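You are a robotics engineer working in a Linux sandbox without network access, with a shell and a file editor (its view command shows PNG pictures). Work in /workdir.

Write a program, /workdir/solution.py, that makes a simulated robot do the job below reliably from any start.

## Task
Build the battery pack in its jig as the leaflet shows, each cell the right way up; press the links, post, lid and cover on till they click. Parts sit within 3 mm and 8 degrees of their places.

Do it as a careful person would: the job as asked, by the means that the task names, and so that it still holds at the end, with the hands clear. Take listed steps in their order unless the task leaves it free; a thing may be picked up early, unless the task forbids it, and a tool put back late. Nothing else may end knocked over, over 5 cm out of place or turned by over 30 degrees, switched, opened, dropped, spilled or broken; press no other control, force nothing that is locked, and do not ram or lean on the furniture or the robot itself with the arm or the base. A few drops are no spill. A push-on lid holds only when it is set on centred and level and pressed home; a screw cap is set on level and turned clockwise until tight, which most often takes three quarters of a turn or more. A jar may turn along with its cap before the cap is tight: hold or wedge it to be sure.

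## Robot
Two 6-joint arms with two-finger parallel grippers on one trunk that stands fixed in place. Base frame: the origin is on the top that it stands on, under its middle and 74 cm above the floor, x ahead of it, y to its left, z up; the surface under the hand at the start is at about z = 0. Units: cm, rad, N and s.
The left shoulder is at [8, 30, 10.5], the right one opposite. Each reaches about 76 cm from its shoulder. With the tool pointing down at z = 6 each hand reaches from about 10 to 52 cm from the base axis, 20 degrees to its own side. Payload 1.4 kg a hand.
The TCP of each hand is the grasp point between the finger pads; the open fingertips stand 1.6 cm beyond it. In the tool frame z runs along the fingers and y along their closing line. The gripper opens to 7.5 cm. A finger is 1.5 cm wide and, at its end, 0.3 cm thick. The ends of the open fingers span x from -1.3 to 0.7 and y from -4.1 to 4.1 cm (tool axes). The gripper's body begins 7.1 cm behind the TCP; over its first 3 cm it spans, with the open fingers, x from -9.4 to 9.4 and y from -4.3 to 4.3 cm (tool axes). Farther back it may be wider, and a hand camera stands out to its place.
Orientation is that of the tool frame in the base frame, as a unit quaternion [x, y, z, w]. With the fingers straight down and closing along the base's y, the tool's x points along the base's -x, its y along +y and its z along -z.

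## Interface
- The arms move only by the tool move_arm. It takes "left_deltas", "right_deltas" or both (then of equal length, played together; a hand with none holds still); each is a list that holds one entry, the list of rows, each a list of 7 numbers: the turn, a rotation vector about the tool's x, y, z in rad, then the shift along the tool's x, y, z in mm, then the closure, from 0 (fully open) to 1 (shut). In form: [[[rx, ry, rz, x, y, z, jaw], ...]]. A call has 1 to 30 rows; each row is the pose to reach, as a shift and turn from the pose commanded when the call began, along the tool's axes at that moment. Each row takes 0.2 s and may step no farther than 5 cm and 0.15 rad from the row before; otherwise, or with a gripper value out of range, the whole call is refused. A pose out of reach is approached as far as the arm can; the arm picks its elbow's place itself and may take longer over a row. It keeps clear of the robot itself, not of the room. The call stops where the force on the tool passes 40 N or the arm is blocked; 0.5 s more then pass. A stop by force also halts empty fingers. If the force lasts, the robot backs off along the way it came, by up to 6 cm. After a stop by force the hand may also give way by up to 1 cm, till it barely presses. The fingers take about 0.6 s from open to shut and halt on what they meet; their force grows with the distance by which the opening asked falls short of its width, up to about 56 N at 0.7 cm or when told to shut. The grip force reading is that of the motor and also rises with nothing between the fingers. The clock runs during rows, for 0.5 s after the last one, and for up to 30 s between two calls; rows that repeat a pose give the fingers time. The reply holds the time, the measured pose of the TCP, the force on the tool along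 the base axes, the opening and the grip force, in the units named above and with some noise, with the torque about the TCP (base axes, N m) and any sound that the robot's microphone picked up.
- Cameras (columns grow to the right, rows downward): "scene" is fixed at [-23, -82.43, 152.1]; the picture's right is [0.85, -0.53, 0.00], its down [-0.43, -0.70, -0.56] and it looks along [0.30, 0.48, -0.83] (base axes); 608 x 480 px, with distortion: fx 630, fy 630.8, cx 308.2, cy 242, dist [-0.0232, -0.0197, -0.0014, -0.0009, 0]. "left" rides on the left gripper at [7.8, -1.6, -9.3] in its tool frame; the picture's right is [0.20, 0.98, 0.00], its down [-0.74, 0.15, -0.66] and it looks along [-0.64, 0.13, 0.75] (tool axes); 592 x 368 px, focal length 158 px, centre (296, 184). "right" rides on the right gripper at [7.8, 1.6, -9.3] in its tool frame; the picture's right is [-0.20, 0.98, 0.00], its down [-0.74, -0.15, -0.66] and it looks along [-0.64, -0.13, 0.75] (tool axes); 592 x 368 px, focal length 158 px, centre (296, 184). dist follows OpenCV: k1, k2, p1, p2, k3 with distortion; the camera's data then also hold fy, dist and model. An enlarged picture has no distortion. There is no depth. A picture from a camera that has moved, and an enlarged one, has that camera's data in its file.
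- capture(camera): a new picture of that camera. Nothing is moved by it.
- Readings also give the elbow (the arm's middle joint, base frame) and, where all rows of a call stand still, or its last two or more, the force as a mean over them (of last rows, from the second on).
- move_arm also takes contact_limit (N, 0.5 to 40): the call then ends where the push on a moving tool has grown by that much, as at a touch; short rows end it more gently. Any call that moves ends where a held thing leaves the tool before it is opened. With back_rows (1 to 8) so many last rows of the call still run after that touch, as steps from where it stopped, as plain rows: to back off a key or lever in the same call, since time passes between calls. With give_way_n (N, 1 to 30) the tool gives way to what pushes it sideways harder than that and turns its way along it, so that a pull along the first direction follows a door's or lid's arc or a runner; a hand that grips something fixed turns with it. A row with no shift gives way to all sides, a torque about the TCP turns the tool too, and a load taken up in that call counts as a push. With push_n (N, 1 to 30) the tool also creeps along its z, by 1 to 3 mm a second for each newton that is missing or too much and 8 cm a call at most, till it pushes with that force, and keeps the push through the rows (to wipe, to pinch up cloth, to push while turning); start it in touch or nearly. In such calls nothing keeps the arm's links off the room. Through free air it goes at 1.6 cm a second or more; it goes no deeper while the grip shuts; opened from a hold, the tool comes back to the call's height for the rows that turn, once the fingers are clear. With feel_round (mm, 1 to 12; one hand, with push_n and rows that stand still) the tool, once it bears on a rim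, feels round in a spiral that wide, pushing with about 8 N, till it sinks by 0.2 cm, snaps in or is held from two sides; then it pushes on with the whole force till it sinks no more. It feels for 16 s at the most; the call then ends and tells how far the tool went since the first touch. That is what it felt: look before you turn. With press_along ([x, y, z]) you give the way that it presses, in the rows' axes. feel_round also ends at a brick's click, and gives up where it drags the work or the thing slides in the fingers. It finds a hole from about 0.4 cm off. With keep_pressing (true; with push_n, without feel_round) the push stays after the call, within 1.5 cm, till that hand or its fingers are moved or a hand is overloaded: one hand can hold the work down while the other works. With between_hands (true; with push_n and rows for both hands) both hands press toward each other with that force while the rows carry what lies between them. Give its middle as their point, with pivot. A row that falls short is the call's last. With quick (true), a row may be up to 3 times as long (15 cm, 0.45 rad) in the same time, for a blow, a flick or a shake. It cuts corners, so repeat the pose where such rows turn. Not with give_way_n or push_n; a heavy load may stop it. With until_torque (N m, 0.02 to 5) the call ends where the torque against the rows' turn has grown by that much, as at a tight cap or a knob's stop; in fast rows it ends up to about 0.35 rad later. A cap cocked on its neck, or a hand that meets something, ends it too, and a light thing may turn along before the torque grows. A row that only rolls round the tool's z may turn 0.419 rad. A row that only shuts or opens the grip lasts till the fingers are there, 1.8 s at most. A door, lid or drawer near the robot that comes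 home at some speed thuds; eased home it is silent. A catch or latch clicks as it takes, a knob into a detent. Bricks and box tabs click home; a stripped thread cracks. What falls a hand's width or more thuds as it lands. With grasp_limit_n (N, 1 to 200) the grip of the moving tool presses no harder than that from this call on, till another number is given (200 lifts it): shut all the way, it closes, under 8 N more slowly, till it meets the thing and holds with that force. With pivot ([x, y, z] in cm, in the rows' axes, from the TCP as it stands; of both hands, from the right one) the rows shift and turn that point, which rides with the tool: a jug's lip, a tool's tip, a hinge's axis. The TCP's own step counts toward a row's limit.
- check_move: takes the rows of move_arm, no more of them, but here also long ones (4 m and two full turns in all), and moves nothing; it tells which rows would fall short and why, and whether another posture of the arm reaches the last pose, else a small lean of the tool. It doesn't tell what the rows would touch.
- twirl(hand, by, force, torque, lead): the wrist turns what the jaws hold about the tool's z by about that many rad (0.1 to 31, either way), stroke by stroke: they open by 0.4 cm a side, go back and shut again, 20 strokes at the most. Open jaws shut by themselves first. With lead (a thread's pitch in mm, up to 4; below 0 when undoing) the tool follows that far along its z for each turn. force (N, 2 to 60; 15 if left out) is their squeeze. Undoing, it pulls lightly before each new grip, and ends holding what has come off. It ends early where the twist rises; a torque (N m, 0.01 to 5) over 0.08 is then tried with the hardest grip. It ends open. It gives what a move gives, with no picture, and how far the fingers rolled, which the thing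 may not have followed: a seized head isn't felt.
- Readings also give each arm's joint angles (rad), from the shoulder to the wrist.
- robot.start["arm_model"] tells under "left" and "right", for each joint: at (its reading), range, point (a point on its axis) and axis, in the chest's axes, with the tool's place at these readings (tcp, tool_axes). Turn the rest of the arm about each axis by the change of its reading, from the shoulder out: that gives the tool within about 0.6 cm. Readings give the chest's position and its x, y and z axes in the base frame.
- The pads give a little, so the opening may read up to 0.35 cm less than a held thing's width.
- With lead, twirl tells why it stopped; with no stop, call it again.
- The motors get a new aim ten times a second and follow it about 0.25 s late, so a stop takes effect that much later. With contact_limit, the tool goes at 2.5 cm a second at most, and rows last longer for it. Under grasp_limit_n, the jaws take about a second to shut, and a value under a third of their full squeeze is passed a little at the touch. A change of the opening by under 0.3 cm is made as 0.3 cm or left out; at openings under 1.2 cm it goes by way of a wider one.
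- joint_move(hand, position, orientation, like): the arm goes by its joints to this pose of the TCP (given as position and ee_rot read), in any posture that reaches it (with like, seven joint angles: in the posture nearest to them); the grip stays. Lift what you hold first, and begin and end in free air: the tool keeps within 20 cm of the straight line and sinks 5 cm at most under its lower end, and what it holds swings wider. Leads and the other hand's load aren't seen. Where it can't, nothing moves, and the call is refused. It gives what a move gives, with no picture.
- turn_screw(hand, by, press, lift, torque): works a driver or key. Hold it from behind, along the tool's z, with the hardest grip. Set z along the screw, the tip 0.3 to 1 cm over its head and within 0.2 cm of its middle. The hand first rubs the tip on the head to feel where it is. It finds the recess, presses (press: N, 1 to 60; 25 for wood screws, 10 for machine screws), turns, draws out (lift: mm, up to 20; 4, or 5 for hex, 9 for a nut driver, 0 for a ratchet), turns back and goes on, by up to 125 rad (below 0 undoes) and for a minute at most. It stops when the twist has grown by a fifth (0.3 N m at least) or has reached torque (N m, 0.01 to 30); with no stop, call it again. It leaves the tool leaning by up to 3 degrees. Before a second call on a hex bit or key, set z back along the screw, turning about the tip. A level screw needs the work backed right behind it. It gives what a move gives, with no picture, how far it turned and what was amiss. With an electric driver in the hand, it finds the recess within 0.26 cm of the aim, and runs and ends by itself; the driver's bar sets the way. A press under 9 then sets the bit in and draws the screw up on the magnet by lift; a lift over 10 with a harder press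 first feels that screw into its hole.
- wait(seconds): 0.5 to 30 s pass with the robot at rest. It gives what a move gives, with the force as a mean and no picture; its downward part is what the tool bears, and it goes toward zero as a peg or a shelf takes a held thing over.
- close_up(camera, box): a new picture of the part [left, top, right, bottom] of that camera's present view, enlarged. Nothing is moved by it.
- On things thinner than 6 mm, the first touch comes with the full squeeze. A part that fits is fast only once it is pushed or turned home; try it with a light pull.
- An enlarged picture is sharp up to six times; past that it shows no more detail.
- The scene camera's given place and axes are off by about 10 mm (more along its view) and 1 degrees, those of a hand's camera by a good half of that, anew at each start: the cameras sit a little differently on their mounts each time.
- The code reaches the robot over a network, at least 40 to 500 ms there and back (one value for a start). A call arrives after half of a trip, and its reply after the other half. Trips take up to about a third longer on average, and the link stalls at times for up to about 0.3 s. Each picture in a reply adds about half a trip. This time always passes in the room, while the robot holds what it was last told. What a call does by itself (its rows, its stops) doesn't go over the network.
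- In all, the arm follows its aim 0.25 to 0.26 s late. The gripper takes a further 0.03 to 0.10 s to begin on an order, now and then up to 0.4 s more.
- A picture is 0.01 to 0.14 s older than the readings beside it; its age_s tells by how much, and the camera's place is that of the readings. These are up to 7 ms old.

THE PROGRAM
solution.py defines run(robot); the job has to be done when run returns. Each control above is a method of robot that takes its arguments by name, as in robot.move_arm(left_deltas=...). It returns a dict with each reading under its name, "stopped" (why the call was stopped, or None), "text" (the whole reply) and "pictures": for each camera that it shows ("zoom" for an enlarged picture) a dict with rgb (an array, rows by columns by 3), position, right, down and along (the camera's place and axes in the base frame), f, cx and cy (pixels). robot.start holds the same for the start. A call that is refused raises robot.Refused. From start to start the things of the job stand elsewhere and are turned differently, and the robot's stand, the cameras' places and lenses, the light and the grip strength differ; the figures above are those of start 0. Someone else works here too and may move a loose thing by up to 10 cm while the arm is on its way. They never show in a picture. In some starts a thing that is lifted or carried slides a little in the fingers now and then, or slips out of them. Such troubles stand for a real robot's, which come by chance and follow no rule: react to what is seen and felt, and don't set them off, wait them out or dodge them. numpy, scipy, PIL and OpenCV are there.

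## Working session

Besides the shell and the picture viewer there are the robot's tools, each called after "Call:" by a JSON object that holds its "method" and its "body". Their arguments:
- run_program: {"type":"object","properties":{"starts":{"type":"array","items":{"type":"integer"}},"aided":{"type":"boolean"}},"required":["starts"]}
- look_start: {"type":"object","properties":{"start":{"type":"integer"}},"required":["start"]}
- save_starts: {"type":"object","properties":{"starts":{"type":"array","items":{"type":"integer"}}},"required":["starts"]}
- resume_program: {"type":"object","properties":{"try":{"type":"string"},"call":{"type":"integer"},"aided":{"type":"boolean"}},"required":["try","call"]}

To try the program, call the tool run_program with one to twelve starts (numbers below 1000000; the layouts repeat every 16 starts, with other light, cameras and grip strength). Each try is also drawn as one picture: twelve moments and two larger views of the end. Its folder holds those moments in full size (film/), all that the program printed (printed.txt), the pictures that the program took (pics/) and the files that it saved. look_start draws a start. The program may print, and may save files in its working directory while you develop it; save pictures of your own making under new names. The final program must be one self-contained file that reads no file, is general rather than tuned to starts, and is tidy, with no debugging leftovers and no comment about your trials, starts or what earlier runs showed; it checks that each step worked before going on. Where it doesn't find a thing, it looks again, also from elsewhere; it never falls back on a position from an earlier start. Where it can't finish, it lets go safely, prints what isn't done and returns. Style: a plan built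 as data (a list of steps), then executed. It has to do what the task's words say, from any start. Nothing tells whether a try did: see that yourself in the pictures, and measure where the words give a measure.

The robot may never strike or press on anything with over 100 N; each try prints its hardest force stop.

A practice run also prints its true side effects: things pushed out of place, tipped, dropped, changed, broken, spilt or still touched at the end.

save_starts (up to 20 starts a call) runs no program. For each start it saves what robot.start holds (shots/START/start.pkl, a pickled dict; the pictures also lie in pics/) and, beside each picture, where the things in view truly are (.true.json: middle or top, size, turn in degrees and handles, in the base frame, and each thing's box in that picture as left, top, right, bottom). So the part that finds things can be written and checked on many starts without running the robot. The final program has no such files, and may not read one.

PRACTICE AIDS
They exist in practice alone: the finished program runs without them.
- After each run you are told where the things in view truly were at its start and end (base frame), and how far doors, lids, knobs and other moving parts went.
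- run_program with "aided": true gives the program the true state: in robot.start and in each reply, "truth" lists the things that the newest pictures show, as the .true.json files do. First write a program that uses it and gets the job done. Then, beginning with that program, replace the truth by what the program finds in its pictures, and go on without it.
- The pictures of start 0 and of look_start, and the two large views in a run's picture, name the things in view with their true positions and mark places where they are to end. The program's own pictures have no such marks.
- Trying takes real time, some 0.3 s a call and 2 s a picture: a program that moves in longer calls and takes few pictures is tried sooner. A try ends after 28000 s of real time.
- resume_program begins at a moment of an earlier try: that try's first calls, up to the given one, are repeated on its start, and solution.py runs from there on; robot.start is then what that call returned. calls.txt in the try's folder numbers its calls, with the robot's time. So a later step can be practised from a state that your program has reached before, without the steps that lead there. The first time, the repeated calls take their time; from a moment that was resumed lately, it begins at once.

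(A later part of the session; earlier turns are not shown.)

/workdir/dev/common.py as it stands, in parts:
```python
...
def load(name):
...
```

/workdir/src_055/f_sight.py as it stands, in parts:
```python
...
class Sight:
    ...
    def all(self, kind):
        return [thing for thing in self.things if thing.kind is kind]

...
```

Call:
{"method": "run_program", "body": {"starts": [1724,1725,1726,1727,1728,1729,1730,1731,1732,1733,1734,1735]}}

```text
start 1724: the program ran to its end; ended at 998 s after 623 calls; force stops 0; side effects: none; picture: runs/055_start1724/film.png
truly, at the start (base frame, cm): pack base middle [47.8, -24.6, 2.7], turned 105.0 degrees; green cell middle [14.4, -8.0, 2.2], turned -161.0 degrees; green cell middle [31.4, -8.4, 2.5], turned -81.0 degrees; green cell middle [30.8, -4.3, 2.5], turned -81.0 degrees; green cell middle [32.1, -12.6, 2.5], turned -81.0 degrees; green cell middle [24.2, -22.5, 2.2], turned -17.0 degrees; green cell middle [35.5, 0.7, 2.5], turned -81.0 degrees; green cell middle [48.0, -5.7, 2.2], turned -124.0 degrees; green cell middle [36.1, -3.4, 2.5], turned -81.0 degrees; green cell middle [48.1, -13.0, 2.2], turned -16.0 degrees; green cell middle [38.1, -15.9, 2.5], turned -81.0 degrees; heat sensor middle [50.2, -45.9, 2.4], turned -81.0 degrees; cell link middle [19.6, -44.0, 0.5], turned -138.0 degrees; cell link middle [45.5, -49.6, 0.5], turned -11.0 degrees; cell link middle [59.2, -56.7, 0.5], turned 131.0 degrees; cell link middle [35.3, -49.2, 0.5], turned -11.0 degrees
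truly, at the end (base frame, cm): pack base middle [33.1, -33.1, 3.1], turned -81.0 degrees; terminal post middle [32.3, -28.1, 7.3], turned -82.0 degrees; pack lid middle [33.1, -33.5, 4.6], turned -81.0 degrees; contact cover middle [32.3, -28.1, 8.8], turned -81.0 degrees; hammer cage middle [20.1, 35.9, 2.2], turned -81.0 degrees; cam spring middle [29.2, 32.7, 0.9], turned -81.0 degrees; vane rotor middle [37.4, 35.1, 4.4], turned -81.0 degrees; motor sleeve middle [21.6, 26.5, 4.1], turned -81.0 degrees; drive anvil middle [38.3, 29.1, 4.3], turned 9.0 degrees; bronze end plate middle [23.4, 59.7, 0.6], turned -81.0 degrees; hammer case middle [26.0, 17.6, 4.1], turned -81.0 degrees; hammer pin middle [39.2, 23.7, 1.7], turned -81.0 degrees; hammer pin middle [39.8, 20.0, 1.7], turned -81.0 degrees; alloy end plate middle [22.4, 69.1, 0.6], turned -81.0 degrees; leaflet middle [57.2, 53.4, 13.3], turned -81.0 degrees; leaflet middle [67.1, -30.5, 13.3], turned -81.0 degrees

start 1725: the program ran to its end; ended at 936 s after 604 calls; force stops 0; side effects: none; picture: runs/055_start1725/film.png
truly, at the start (base frame, cm): pack base middle [44.0, -22.7, 2.7], turned 2.0 degrees; green cell middle [17.7, 4.5, 2.2], turned 34.0 degrees; green cell middle [31.4, -8.4, 2.5], turned -81.0 degrees; green cell middle [30.8, -4.3, 2.5], turned -81.0 degrees; green cell middle [32.1, -12.6, 2.5], turned -81.0 degrees; green cell middle [32.7, -16.7, 2.5], turned -81.0 degrees; green cell middle [35.5, 0.7, 2.5], turned -81.0 degrees; green cell middle [44.0, -11.1, 2.2], turned 102.0 degrees; green cell middle [36.1, -3.4, 2.5], turned -81.0 degrees; green cell middle [37.4, -11.7, 2.5], turned -81.0 degrees; green cell middle [38.1, -15.9,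 2.5], turned -81.0 degrees; heat sensor middle [50.2, -45.9, 2.4], turned -81.0 degrees; cell link middle [40.5, -56.8, 0.5], turned 20.0 degrees; cell link middle [32.1, -58.2, 0.5], turned 46.0 degrees; cell link middle [48.8, -61.9, 0.5], turned -57.0 degrees; cell link middle [42.3, -66.6, 0.5], turned 95.0 degrees
truly, at the end (base frame, cm): pack base middle [33.1, -33.1, 3.1], turned -81.0 degrees; terminal post middle [32.3, -28.1, 7.3], turned -81.0 degrees; pack lid middle [33.1, -33.5, 4.6], turned -81.0 degrees; contact cover middle [32.3, -28.1, 8.8], turned 99.0 degrees; hammer cage middle [20.1, 35.9, 2.2], turned -81.0 degrees; cam spring middle [29.2, 32.7, 0.9], turned -81.0 degrees; vane rotor middle [37.4, 35.1, 4.4], turned -81.0 degrees; motor sleeve middle [21.6, 26.5, 4.1], turned -81.0 degrees; drive anvil middle [38.3, 29.1, 4.3], turned 9.0 degrees; bronze end plate middle [23.4, 59.7, 0.6], turned -81.0 degrees; hammer pin middle [39.2, 23.7, 1.7], turned -81.0 degrees; hammer pin middle [39.8, 20.0, 1.7], turned -81.0 degrees; alloy end plate middle [22.4, 69.1, 0.6], turned -81.0 degrees; leaflet middle [57.2, 53.4, 13.3], turned -81.0 degrees; leaflet middle [66.6, -29.3, 13.3], turned -81.0 degrees

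start 1726: the program ran to its end; ended at 858 s after 612 calls; force stops 0; side effects: none; picture: runs/055_start1726/film.png
truly, at the start (base frame, cm): pack base middle [41.3, 5.1, 2.7], turned -95.0 degrees; green cell middle [15.1, 21.6, 2.2], turned -57.0 degrees; green cell middle [26.4, 21.6, 2.5], turned -81.0 degrees; green cell middle [25.8, 25.7, 2.5], turned -81.0 degrees; green cell middle [27.1, 17.4, 2.5], turned -81.0 degrees; green cell middle [27.7, 13.3, 2.5], turned -81.0 degrees; green cell middle [30.5, 30.7, 2.5], turned -81.0 degrees; green cell middle [31.8, 22.4, 2.5], turned -81.0 degrees; green cell middle [31.1, 26.6, 2.5], turned -81.0 degrees; green cell middle [40.9, 24.2, 2.2], turned -9.0 degrees; green cell middle [33.1, 14.1, 2.5], turned -81.0 degrees; heat sensor middle [45.2, -15.9, 2.4], turned -81.0 degrees; cell link middle [20.2, -42.9, 0.5], turned 164.0 degrees; cell link middle [38.0, -8.5, 0.5], turned 135.0 degrees; cell link middle [26.7, -23.5, 0.5], turned 86.0 degrees; cell link middle [39.1, -16.2, 0.5], turned 17.0 degrees
truly, at the end (base frame, cm): pack base middle [28.0, -3.0, 3.1], turned -81.0 degrees; green cell middle [30.2, -8.5, 2.9], turned 127.0 degrees; terminal post middle [27.3, 1.9, 7.3], turned -80.0 degrees; pack lid middle [28.1, -3.4, 4.6], turned -81.0 degrees; contact cover middle [27.3, 1.9, 8.8], turned -81.0 degrees; hammer case middle [21.0, 47.6, 4.1], turned -81.0 degrees; hammer pin middle [34.8, 50.0, 1.7], turned -81.0 degrees; motor sleeve middle [16.6, 56.5, 4.1], turned -81.0 degrees; cam spring middle [24.2, 62.7, 0.9], turned -81.0 degrees; new rotor middle [37.0, -82.0, 6.3], turned -81.0 degrees

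start 1727: the program ran to its end; ended at 861 s after 626 calls; force stops 0; side effects: none; picture: runs/055_start1727/film.png
truly, at the start (base frame, cm): pack base middle [38.7, 3.4, 2.7], turned -55.0 degrees; green cell middle [25.1, 29.9, 2.5], turned -81.0 degrees; green cell middle [25.8, 25.7, 2.5], turned -81.0 degrees; green cell middle [27.1, 17.4, 2.5], turned -81.0 degrees; green cell middle [21.0, 4.8, 2.2], turned 64.0 degrees; green cell middle [30.5, 30.7, 2.5], turned -81.0 degrees; green cell middle [42.7, 23.8, 2.2], turned -112.0 degrees; green cell middle [31.1, 26.6, 2.5], turned -81.0 degrees; green cell middle [38.6, 18.2, 2.2], turned 156.0 degrees; green cell middle [33.1, 14.1, 2.5], turned -81.0 degrees; heat sensor middle [45.2, -15.9, 2.4], turned -81.0 degrees; cell link middle [17.7, -14.7, 0.5], turned 86.0 degrees; cell link middle [29.7, -40.6, 0.5], turned 41.0 degrees; cell link middle [37.3, -37.1, 0.5], turned 25.0 degrees; cell link middle [19.3, -8.2, 0.5], turned 172.0 degrees; terminal post middle [48.9, -29.1, 1.0], turned -72.0 degrees
truly, at the end (base frame, cm): pack base middle [28.0, -3.0, 3.1], turned -81.0 degrees; green cell middle [29.0, -0.6, 2.9], turned -155.0 degrees; green cell middle [26.4, -1.0, 2.9], turned 106.0 degrees; green cell middle [26.0, 1.7, 2.9], turned 51.0 degrees; green cell middle [29.8, -5.8, 2.9], turned 154.0 degrees; green cell middle [30.2, -8.6, 2.9], turned -40.0 degrees; green cell middle [28.5, 2.1, 2.9], turned -136.0 degrees; terminal post middle [27.2, 1.9, 7.3], turned -81.0 degrees; pack lid middle [28.1, -3.4, 4.6], turned -81.0 degrees; contact cover middle [27.2, 1.9, 8.8], turned 99.0 degrees; hammer case middle [21.0, 47.6, 4.1], turned -81.0 degrees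; hammer pin middle [34.8, 50.0, 1.7], turned -81.0 degrees; motor sleeve middle [16.6, 56.5, 4.1], turned -81.0 degrees; hammer pin middle [34.2, 53.7, 1.7], turned -81.0 degrees; drive anvil middle [33.3, 59.1, 4.3], turned 9.0 degrees; cam spring middle [24.2, 62.7, 0.9], turned -81.0 degrees

start 1728: the program ran to its end; ended at 1171 s after 688 calls; force stops 0; side effects: none; picture: runs/055_start1728/film.png
truly, at the start (base frame, cm): pack base middle [14.8, 12.1, 2.7], turned 91.0 degrees; green cell middle [14.8, 28.5, 2.2], turned -84.0 degrees; green cell middle [26.4, 26.6, 2.5], turned -81.0 degrees; green cell middle [19.0, 31.4, 2.2], turned 161.0 degrees; green cell middle [27.1, 22.4, 2.5], turned -81.0 degrees; green cell middle [38.9, 6.1, 2.2], turned 60.0 degrees; green cell middle [30.5, 35.7, 2.5], turned -81.0 degrees; green cell middle [31.8, 27.4, 2.5], turned -81.0 degrees; green cell middle [31.1, 31.6, 2.5], turned -81.0 degrees; green cell middle [32.4, 23.3, 2.5], turned -81.0 degrees; green cell middle [33.1, 19.1, 2.5], turned -81.0 degrees; heat sensor middle [45.2, -10.9, 2.4], turned -81.0 degrees; cell link middle [24.5, -25.7, 0.5], turned 130.0 degrees; cell link middle [13.3, -9.1, 0.5], turned -148.0 degrees; cell link middle [15.1, -1.8, 0.5], turned 29.0 degrees; cell link middle [47.0, -29.9, 0.5], turned -103.0 degrees
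truly, at the end (base frame, cm): pack base middle [28.0, 2.0, 3.1], turned -81.0 degrees; green cell middle [27.6, -3.9, 2.9], turned -50.0 degrees; green cell middle [27.2, -1.3, 2.9], turned 118.0 degrees; green cell middle [30.2, -3.6, 2.9], turned 134.0 degrees; cell link middle [27.4, -2.6, 5.5], turned 99.0 degrees; terminal post middle [27.3, 6.9, 7.3], turned -80.0 degrees; pack lid middle [28.1, 1.6, 4.6], turned -82.0 degrees; contact cover middle [27.3, 6.9, 8.8], turned -81.0 degrees; hammer case middle [21.0, 52.6, 4.1], turned -81.0 degrees; vane rotor middle [32.4, 70.1, 4.4], turned -81.0 degrees; new rotor middle [37.0, -77.0, 6.3], turned -81.0 degrees
link 2: the fingers did not shut on the link alone

start 1729: the program ran to its end; ended at 1213 s after 767 calls; force stops 0; side effects: none; picture: runs/055_start1729/film.png
truly, at the start (base frame, cm): pack base middle [38.0, 5.0, 2.7], turned -95.0 degrees; green cell middle [14.3, 44.5, 2.2], turned -134.0 degrees; green cell middle [26.4, 26.6, 2.5], turned -81.0 degrees; green cell middle [14.3, 26.4, 2.2], turned 175.0 degrees; green cell middle [27.1, 22.4, 2.5], turned -81.0 degrees; green cell middle [27.7, 18.3, 2.5], turned -81.0 degrees; green cell middle [30.5, 35.7, 2.5], turned -81.0 degrees; green cell middle [31.8, 27.4, 2.5], turned -81.0 degrees; green cell middle [31.2, 31.6, 2.5], turned -84.0 degrees; green cell middle [32.4, 23.3, 2.5], turned -81.0 degrees; green cell middle [33.1, 19.1, 2.5], turned -81.0 degrees; heat sensor middle [45.2, -10.9, 2.4], turned -81.0 degrees; cell link middle [16.5, -5.1, 0.5], turned 133.0 degrees; cell link middle [45.6, 0.7, 0.5], turned -116.0 degrees; terminal post middle [7.0, -15.8, 1.0], turned 11.0 degrees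; pack lid middle [38.3, -15.0, 1.8], turned 86.0 degrees
truly, at the end (base frame, cm): pack base middle [28.0, 2.0, 3.1], turned -81.0 degrees; green cell middle [26.8, 1.4, 2.9], turned 58.0 degrees; green cell middle [27.3, -1.3, 2.9], turned 111.0 degrees; green cell middle [25.9, 6.7, 2.9], turned -49.0 degrees; green cell middle [26.4, 4.0, 2.9], turned 133.0 degrees; green cell middle [27.6, -3.9, 2.9], turned -175.0 degrees; green cell middle [28.5, 7.1, 2.9], turned 167.0 degrees; green cell middle [28.9, 4.4, 2.9], turned -159.0 degrees; cell link middle [29.2, 3.1, 5.5], turned 99.0 degrees; cell link middle [30.0, -2.2, 5.5], turned 99.0 degrees; cell link middle [26.6, 2.7, 5.5], turned 99.0 degrees; cell link middle [27.4, -2.6, 5.5], turned -82.0 degrees; terminal post middle [27.2, 6.9, 7.3], turned -79.0 degrees; pack lid middle [28.1, 1.6, 4.6], turned -81.0 degrees; contact cover middle [27.2, 6.9, 8.8], turned 99.0 degrees; hammer case middle [21.0, 52.6, 4.1], turned -81.0 degrees
plus-up cell 3: stopped in row 4 (left hand): the held thing left the tool; the commanded pose is now the measured one
terminal post: the arm fell short

start 1730: the program ran to its end; ended at 1159 s after 691 calls; force stops 0; side effects: none; picture: runs/055_start1730/film.png
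truly, at the start (base frame, cm): pack base middle [40.1, -3.2, 2.7], turned -109.0 degrees; green cell middle [16.1, 23.6, 2.2], turned -152.0 degrees; green cell middle [26.4, 16.6, 2.5], turned -81.0 degrees; green cell middle [25.8, 20.7, 2.5], turned -81.0 degrees; green cell middle [27.1, 12.4, 2.5], turned -81.0 degrees; green cell middle [27.7, 8.3, 2.5], turned -81.0 degrees; green cell middle [30.5, 25.7, 2.5], turned -81.0 degrees; green cell middle [40.2, 21.9, 2.2], turned -95.0 degrees; green cell middle [31.1, 21.6, 2.5], turned -81.0 degrees; green cell middle [37.9, 16.3, 2.2], turned 62.0 degrees; green cell middle [33.1, 9.1, 2.5], turned -81.0 degrees; heat sensor middle [45.2, -20.9, 2.4], turned -81.0 degrees; cell link middle [39.5, -29.9, 0.5], turned -97.0 degrees; cell link middle [47.7, -40.1, 0.5], turned 142.0 degrees; cell link middle [14.3, -34.9, 0.5], turned -54.0 degrees; cell link middle [29.1, -33.0, 0.5], turned 7.0 degrees
truly, at the end (base frame, cm): pack base middle [28.1, -8.1, 3.1], turned -81.0 degrees; terminal post middle [27.3, -3.1, 7.3], turned -81.0 degrees; pack lid middle [28.1, -8.4, 4.6], turned -81.0 degrees; contact cover middle [27.3, -3.1, 8.8], turned -82.0 degrees; hammer case middle [21.0, 42.6, 4.1], turned -81.0 degrees; hammer pin middle [34.2, 48.7, 1.7], turned -81.0 degrees

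start 1731: the program ran to its end; ended at 1467 s after 899 calls; force stops 0; side effects: none; picture: runs/055_start1731/film.png
truly, at the start (base frame, cm): pack base middle [38.9, 12.5, 2.7], turned -7.0 degrees; green cell middle [30.3, 41.6, 2.2], turned 3.0 degrees; green cell middle [26.4, 26.6, 2.5], turned -81.0 degrees; green cell middle [14.1, 24.3, 2.2], turned 128.0 degrees; green cell middle [27.1, 22.4, 2.5], turned -81.0 degrees; green cell middle [27.7, 18.3, 2.5], turned -81.0 degrees; green cell middle [30.5, 35.7, 2.5], turned -81.0 degrees; green cell middle [31.8, 27.4, 2.5], turned -81.0 degrees; green cell middle [31.1, 31.6, 2.5], turned -81.0 degrees; green cell middle [43.4, 24.0, 2.2], turned -164.0 degrees; green cell middle [33.1, 19.1, 2.5], turned -81.0 degrees; heat sensor middle [45.2, -10.9, 2.4], turned -81.0 degrees; cell link middle [33.1, -18.4, 0.5], turned -21.0 degrees; cell link middle [15.4, -20.6, 0.5], turned -172.0 degrees; cell link middle [22.1, -11.9, 0.5], turned 173.0 degrees; cell link middle [54.2, -26.6, 0.5], turned 98.0 degrees
truly, at the end (base frame, cm): pack base middle [28.0, 2.0, 3.1], turned -81.0 degrees; terminal post middle [27.3, 6.9, 7.3], turned -81.0 degrees; pack lid middle [28.1, 1.6, 4.6], turned -81.0 degrees; contact cover middle [27.3, 6.9, 8.8], turned 99.0 degrees; hammer case middle [21.0, 52.6, 4.1], turned -81.0 degrees; motor sleeve middle [16.6, 61.5, 4.1], turned -81.0 degrees; hammer cage middle [15.1, 70.9, 2.2], turned -81.0 degrees
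base into the jig: stopped in row 5 (left hand): the held thing left the tool; the commanded pose is now the measured one
terminal post: the post does not go home
terminal post: the post does not go home
terminal post: the post does not go home

start 1732: the program ran to its end; ended at 1231 s after 721 calls; force stops 0; side effects: none; picture: runs/055_start1732/film.png
truly, at the start (base frame, cm): pack base middle [42.7, -3.8, 2.7], turned -99.0 degrees; green cell middle [11.1, 12.7, 2.2], turned 26.0 degrees; green cell middle [26.4, 16.6, 2.5], turned -81.0 degrees; green cell middle [10.1, 19.3, 2.2], turned 153.0 degrees; green cell middle [27.1, 12.4, 2.5], turned -81.0 degrees; green cell middle [27.7, 8.3, 2.5], turned -81.0 degrees; green cell middle [30.5, 25.7, 2.5], turned -81.0 degrees; green cell middle [31.8, 17.4, 2.5], turned -81.0 degrees; green cell middle [31.1, 21.6, 2.5], turned -81.0 degrees; green cell middle [32.4, 13.3, 2.5], turned -81.0 degrees; green cell middle [33.1, 9.1, 2.5], turned -81.0 degrees; heat sensor middle [45.2, -20.9, 2.4], turned -81.0 degrees; cell link middle [10.0, -11.7, 0.5], turned 116.0 degrees; cell link middle [32.8, -42.9, 0.5], turned -78.0 degrees; cell link middle [38.3, -28.4, 0.5], turned 70.0 degrees; cell link middle [16.2, -22.1, 0.5], turned -153.0 degrees
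truly, at the end (base frame, cm): pack base middle [28.0, -8.1, 3.1], turned -81.0 degrees; terminal post middle [27.2, -3.1, 7.3], turned -81.0 degrees; pack lid middle [28.1, -8.5, 4.6], turned -81.0 degrees; contact cover middle [27.2, -3.1, 8.8], turned 99.0 degrees; hammer case middle [21.0, 42.6, 4.1], turned -81.0 degrees
plus-up cell 5: the cell does not go home

start 1733: the program ran to its end; ended at 920 s after 662 calls; force stops 0; side effects: none; picture: runs/055_start1733/film.png
truly, at the start (base frame, cm): pack base middle [17.6, 1.8, 2.7], turned -100.0 degrees; green cell middle [17.6, 25.7, 2.2], turned -93.0 degrees; green cell middle [26.4, 16.6, 2.5], turned -81.0 degrees; green cell middle [25.8, 20.7, 2.5], turned -81.0 degrees; green cell middle [27.1, 12.4, 2.5], turned -81.0 degrees; green cell middle [38.4, -3.9, 2.2], turned 126.0 degrees; green cell middle [30.5, 25.7, 2.5], turned -81.0 degrees; green cell middle [52.1, 13.8, 2.2], turned 10.0 degrees; green cell middle [31.1, 21.6, 2.5], turned -81.0 degrees; green cell middle [44.8, 11.0, 2.2], turned -146.0 degrees; green cell middle [33.1, 9.1, 2.5], turned -81.0 degrees; heat sensor middle [45.2, -20.9, 2.4], turned -81.0 degrees; cell link middle [31.1, -24.3, 0.5], turned 78.0 degrees; cell link middle [21.9, -11.3, 0.5], turned 158.0 degrees; cell link middle [14.9, -21.9, 0.5], turned 69.0 degrees; cell link middle [38.8, -14.6, 0.5], turned -32.0 degrees
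truly, at the end (base frame, cm): pack base middle [28.0, -8.1, 3.1], turned -81.0 degrees; cell link middle [27.4, -12.6, 5.5], turned 99.0 degrees; terminal post middle [27.2, -3.1, 7.3], turned -80.0 degrees; pack lid middle [28.0, -8.4, 4.6], turned -81.0 degrees; contact cover middle [27.2, -3.1, 8.8], turned -81.0 degrees; hammer case middle [21.0, 42.6, 4.1], turned -81.0 degrees

start 1734: the program ran to its end; ended at 1122 s after 641 calls; force stops 0; side effects: none; picture: runs/055_start1734/film.png
truly, at the start (base frame, cm): pack base middle [37.8, 4.7, 2.7], turned -74.0 degrees; green cell middle [26.4, 26.6, 2.5], turned -81.0 degrees; green cell middle [22.3, 17.9, 2.2], turned -56.0 degrees; green cell middle [27.1, 22.4, 2.5], turned -81.0 degrees; green cell middle [27.7, 18.3, 2.5], turned -81.0 degrees; green cell middle [30.5, 35.7, 2.5], turned -81.0 degrees; green cell middle [31.8, 27.4, 2.5], turned -81.0 degrees; green cell middle [31.1, 31.6, 2.5], turned -81.0 degrees; green cell middle [32.4, 23.3, 2.5], turned -81.0 degrees; green cell middle [33.1, 19.1, 2.5], turned -81.0 degrees; heat sensor middle [45.2, -10.9, 2.4], turned -81.0 degrees; cell link middle [9.8, -15.3, 0.5], turned -139.0 degrees; cell link middle [32.7, -40.2, 0.5], turned -126.0 degrees; cell link middle [22.0, -12.5, 0.5], turned 117.0 degrees; cell link middle [18.6, -1.7, 0.5], turned 132.0 degrees; terminal post middle [35.4, -24.5, 1.0], turned -31.0 degrees
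truly, at the end (base frame, cm): pack base middle [28.0, 2.0, 3.1], turned -81.0 degrees; green cell middle [26.8, 1.4, 2.9], turned -46.0 degrees; green cell middle [27.3, -1.3, 2.9], turned -161.0 degrees; green cell middle [26.0, 6.7, 2.9], turned -146.0 degrees; green cell middle [28.6, 7.1, 2.9], turned -108.0 degrees; green cell middle [29.0, 4.4, 2.9], turned -153.0 degrees; green cell middle [26.4, 4.0, 2.9], turned 148.0 degrees; green cell middle [29.8, -0.9, 2.9], turned 155.0 degrees; green cell middle [29.4, 1.8, 2.9], turned 136.0 degrees; heat sensor middle [28.3, 0.3, 3.7], turned 167.0 degrees; cell link middle [27.4, -2.6, 5.5], turned -81.0 degrees; cell link middle [30.0, -2.2, 5.5], turned 98.0 degrees; cell link middle [29.2, 3.1, 5.5], turned 99.0 degrees; terminal post middle [27.3, 6.9, 7.3], turned -80.0 degrees; pack lid middle [28.1, 1.6, 4.6], turned -81.0 degrees; contact cover middle [27.3, 6.9, 8.8], turned 100.0 degrees

start 1735: the program ran to its end; ended at 1156 s after 749 calls; force stops 0; side effects: none; picture: runs/055_start1735/film.png
truly, at the start (base frame, cm): pack base middle [41.9, 8.7, 2.7], turned -55.0 degrees; green cell middle [13.4, 30.1, 2.2], turned 162.0 degrees; green cell middle [26.4, 26.6, 2.5], turned -81.0 degrees; green cell middle [6.7, 17.6, 2.2], turned 137.0 degrees; green cell middle [27.1, 22.4, 2.5], turned -81.0 degrees; green cell middle [26.0, 10.9, 2.6], turned 150.0 degrees; green cell middle [30.5, 35.7, 2.5], turned -81.0 degrees; green cell middle [31.8, 27.4, 2.5], turned -81.0 degrees; green cell middle [31.1, 31.6, 2.5], turned -81.0 degrees; green cell middle [40.8, 22.1, 2.2], turned 37.0 degrees; green cell middle [33.1, 19.1, 2.5], turned -81.0 degrees; heat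 sensor middle [45.2, -10.9, 2.4], turned -81.0 degrees; cell link middle [33.3, -24.6, 0.5], turned 18.0 degrees; cell link middle [12.3, -13.8, 0.5], turned 178.0 degrees; cell link middle [29.8, -13.0, 0.5], turned -68.0 degrees; cell link middle [10.7, -1.7, 0.5], turned -101.0 degrees
truly, at the end (base frame, cm): pack base middle [28.0, 2.0, 3.1], turned -81.0 degrees; cell link middle [27.4, -2.6, 5.5], turned -82.0 degrees; terminal post middle [27.3, 6.9, 7.3], turned -79.0 degrees; pack lid middle [28.1, 1.6, 4.6], turned -81.0 degrees; contact cover middle [27.3, 6.9, 8.8], turned -80.0 degrees; hammer case middle [21.0, 52.6, 4.1], turned -81.0 degrees; new rotor middle [37.0, -77.0, 6.3], turned -81.0 degrees
plus-up cell 4: the fingers did not shut on the cell alone
terminal post: the post does not go home
```

```bash
cd /workdir; cat > tmp/inside.py <<'E'
import cv2,glob,os,sys,json
import numpy as np
def frac(f):
    im=cv2.resize(cv2.imread(f),None,fx=.5,fy=.5); h,s,v=cv2.split(cv2.cvtColor(im,cv2.COLOR_BGR2HSV))
    ok=(s>110)&(v>50)
    return (((h>78)&(h<104)&ok).mean(), (((h<5)|(h>172))&ok).mean(), ((h>7)&(h<18)&(s>170)&(v>90)).mean())
A,B=[],[]
for s in range(1724,1736):
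    fs=sorted(glob.glob('runs/055_start%d/pics/*zoom.png'%s),key=lambda f:int(os.path.basename(f).split('_')[0]))
    fs=fs[len(fs)//2:]; F=np.array([frac(f) for f in fs]); foc=np.array([json.load(open(f[:-3]+'json'))['f'] for f in fs])
    pack=(F[:,0]>0.05)&(foc<420)&(F[:,1]>0.003)
    first=np.flatnonzero((F[:,2]>0.05)&(F[:,0]<0.1))
    first=first[0] if len(first) else len(fs)
    a=[i for i in np.flatnonzero(pack) if i<first][-1]
    b=[i for i in np.flatnonzero(pack&(F[:,2]>0.015))][-1]
    for L,i in ((A,a),(B,b)):
        im=cv2.imread(fs[i]); cv2.putText(im,'%d %s'%(s,os.path.basename(fs[i])),(4,20),0,.7,(0,255,255),2); L.append(im)
for n,L in (('a',A),('b',B)):
    cv2.imwrite('tmp/%s.png'%n,np.vstack([np.hstack(L[i:i+3]) for i in range(0,12,3)]))
E
python3 tmp/inside.py
```

```text
Traceback (most recent call last):
  File "/workdir/tmp/inside.py", line 14, in <module>
    a=[i for i in np.flatnonzero(pack) if i<first][-1]
      ~~~~~~~~~~~~~~~~~~~~~~~~~~~~~~~~~~~~~~~~~~~~^^^^
IndexError: list index out of range
```

View /workdir/tmp/a.png

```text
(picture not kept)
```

View /workdir/tmp/b.png

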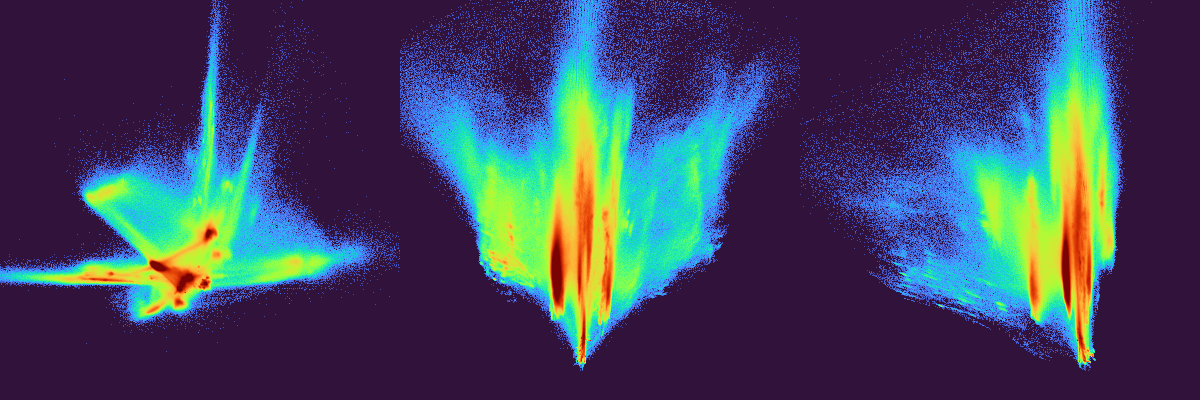

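```bash
cd /workdir; cat > tmp/inside.py <<'E'
import cv2,glob,os,sys,json
import numpy as np
def frac(f):
    im=cv2.resize(cv2.imread(f),None,fx=.5,fy=.5); h,s,v=cv2.split(cv2.cvtColor(im,cv2.COLOR_BGR2HSV))
    ok=(s>100)&(v>40)
    return (((h>45)&(h<75)&(s>140)).mean(), (((h<5)|(h>172))&ok).mean(), ((h>7)&(h<19)&(s>165)&(v>80)).mean())
at={1724:(33,-33),1725:(33,-33),1726:(28,-3),1727:(28,-3),1730:(28,-8),1732:(28,-8),1733:(28,-8)}
A,B=[],[]
for s in range(1724,1736):
    fs=sorted(glob.glob('runs/055_start%d/pics/*zoom.png'%s),key=lambda f:int(os.path.basename(f).split('_')[0])); keep=[]
    for f in fs:
        d=json.load(open(f[:-3]+'json')); v=np.r_[at.get(s,(28,2)),3]-np.array(d['position'])
        q=np.array([v@d['right'],v@d['down']])/(v@d['along'])*d['f']+[d['cx'],d['cy']]
        if d['f']<520 and np.linalg.norm(v)<26 and (abs(q-[296,184])<[110,90]).all(): keep.append(f)
    F=np.array([frac(f) for f in keep])
    first=[i for i in range(20,len(keep)-2) if (F[i:i+3,2]>0.006).all()][0]
    a=first-1; b=[i for i in range(len(keep)) if F[i,2]>0.02 and F[i,1]>0.002][-1]
    print(s,len(keep),a,b)
    for L,i in ((A,a),(B,b)):
        im=cv2.imread(keep[i]); cv2.putText(im,'%d %s'%(s,os.path.basename(keep[i])),(4,20),0,.7,(0,255,255),2); L.append(im)
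for n,L in (('in_a',A),('in_b',B)):
    cv2.imwrite('tmp/%s.png'%n,np.vstack([np.hstack(L[i:i+3]) for i in range(0,12,3)]))
E
python3 tmp/inside.py
```

```text
1724 37 23 31
1725 40 22 32
1726 37 21 30
1727 30 19 25
1728 36 21 28
1729 37 19 30
1730 36 20 29
1731 40 22 30
1732 34 20 26
1733 36 19 28
1734 37 22 30
1735 35 21 28
```

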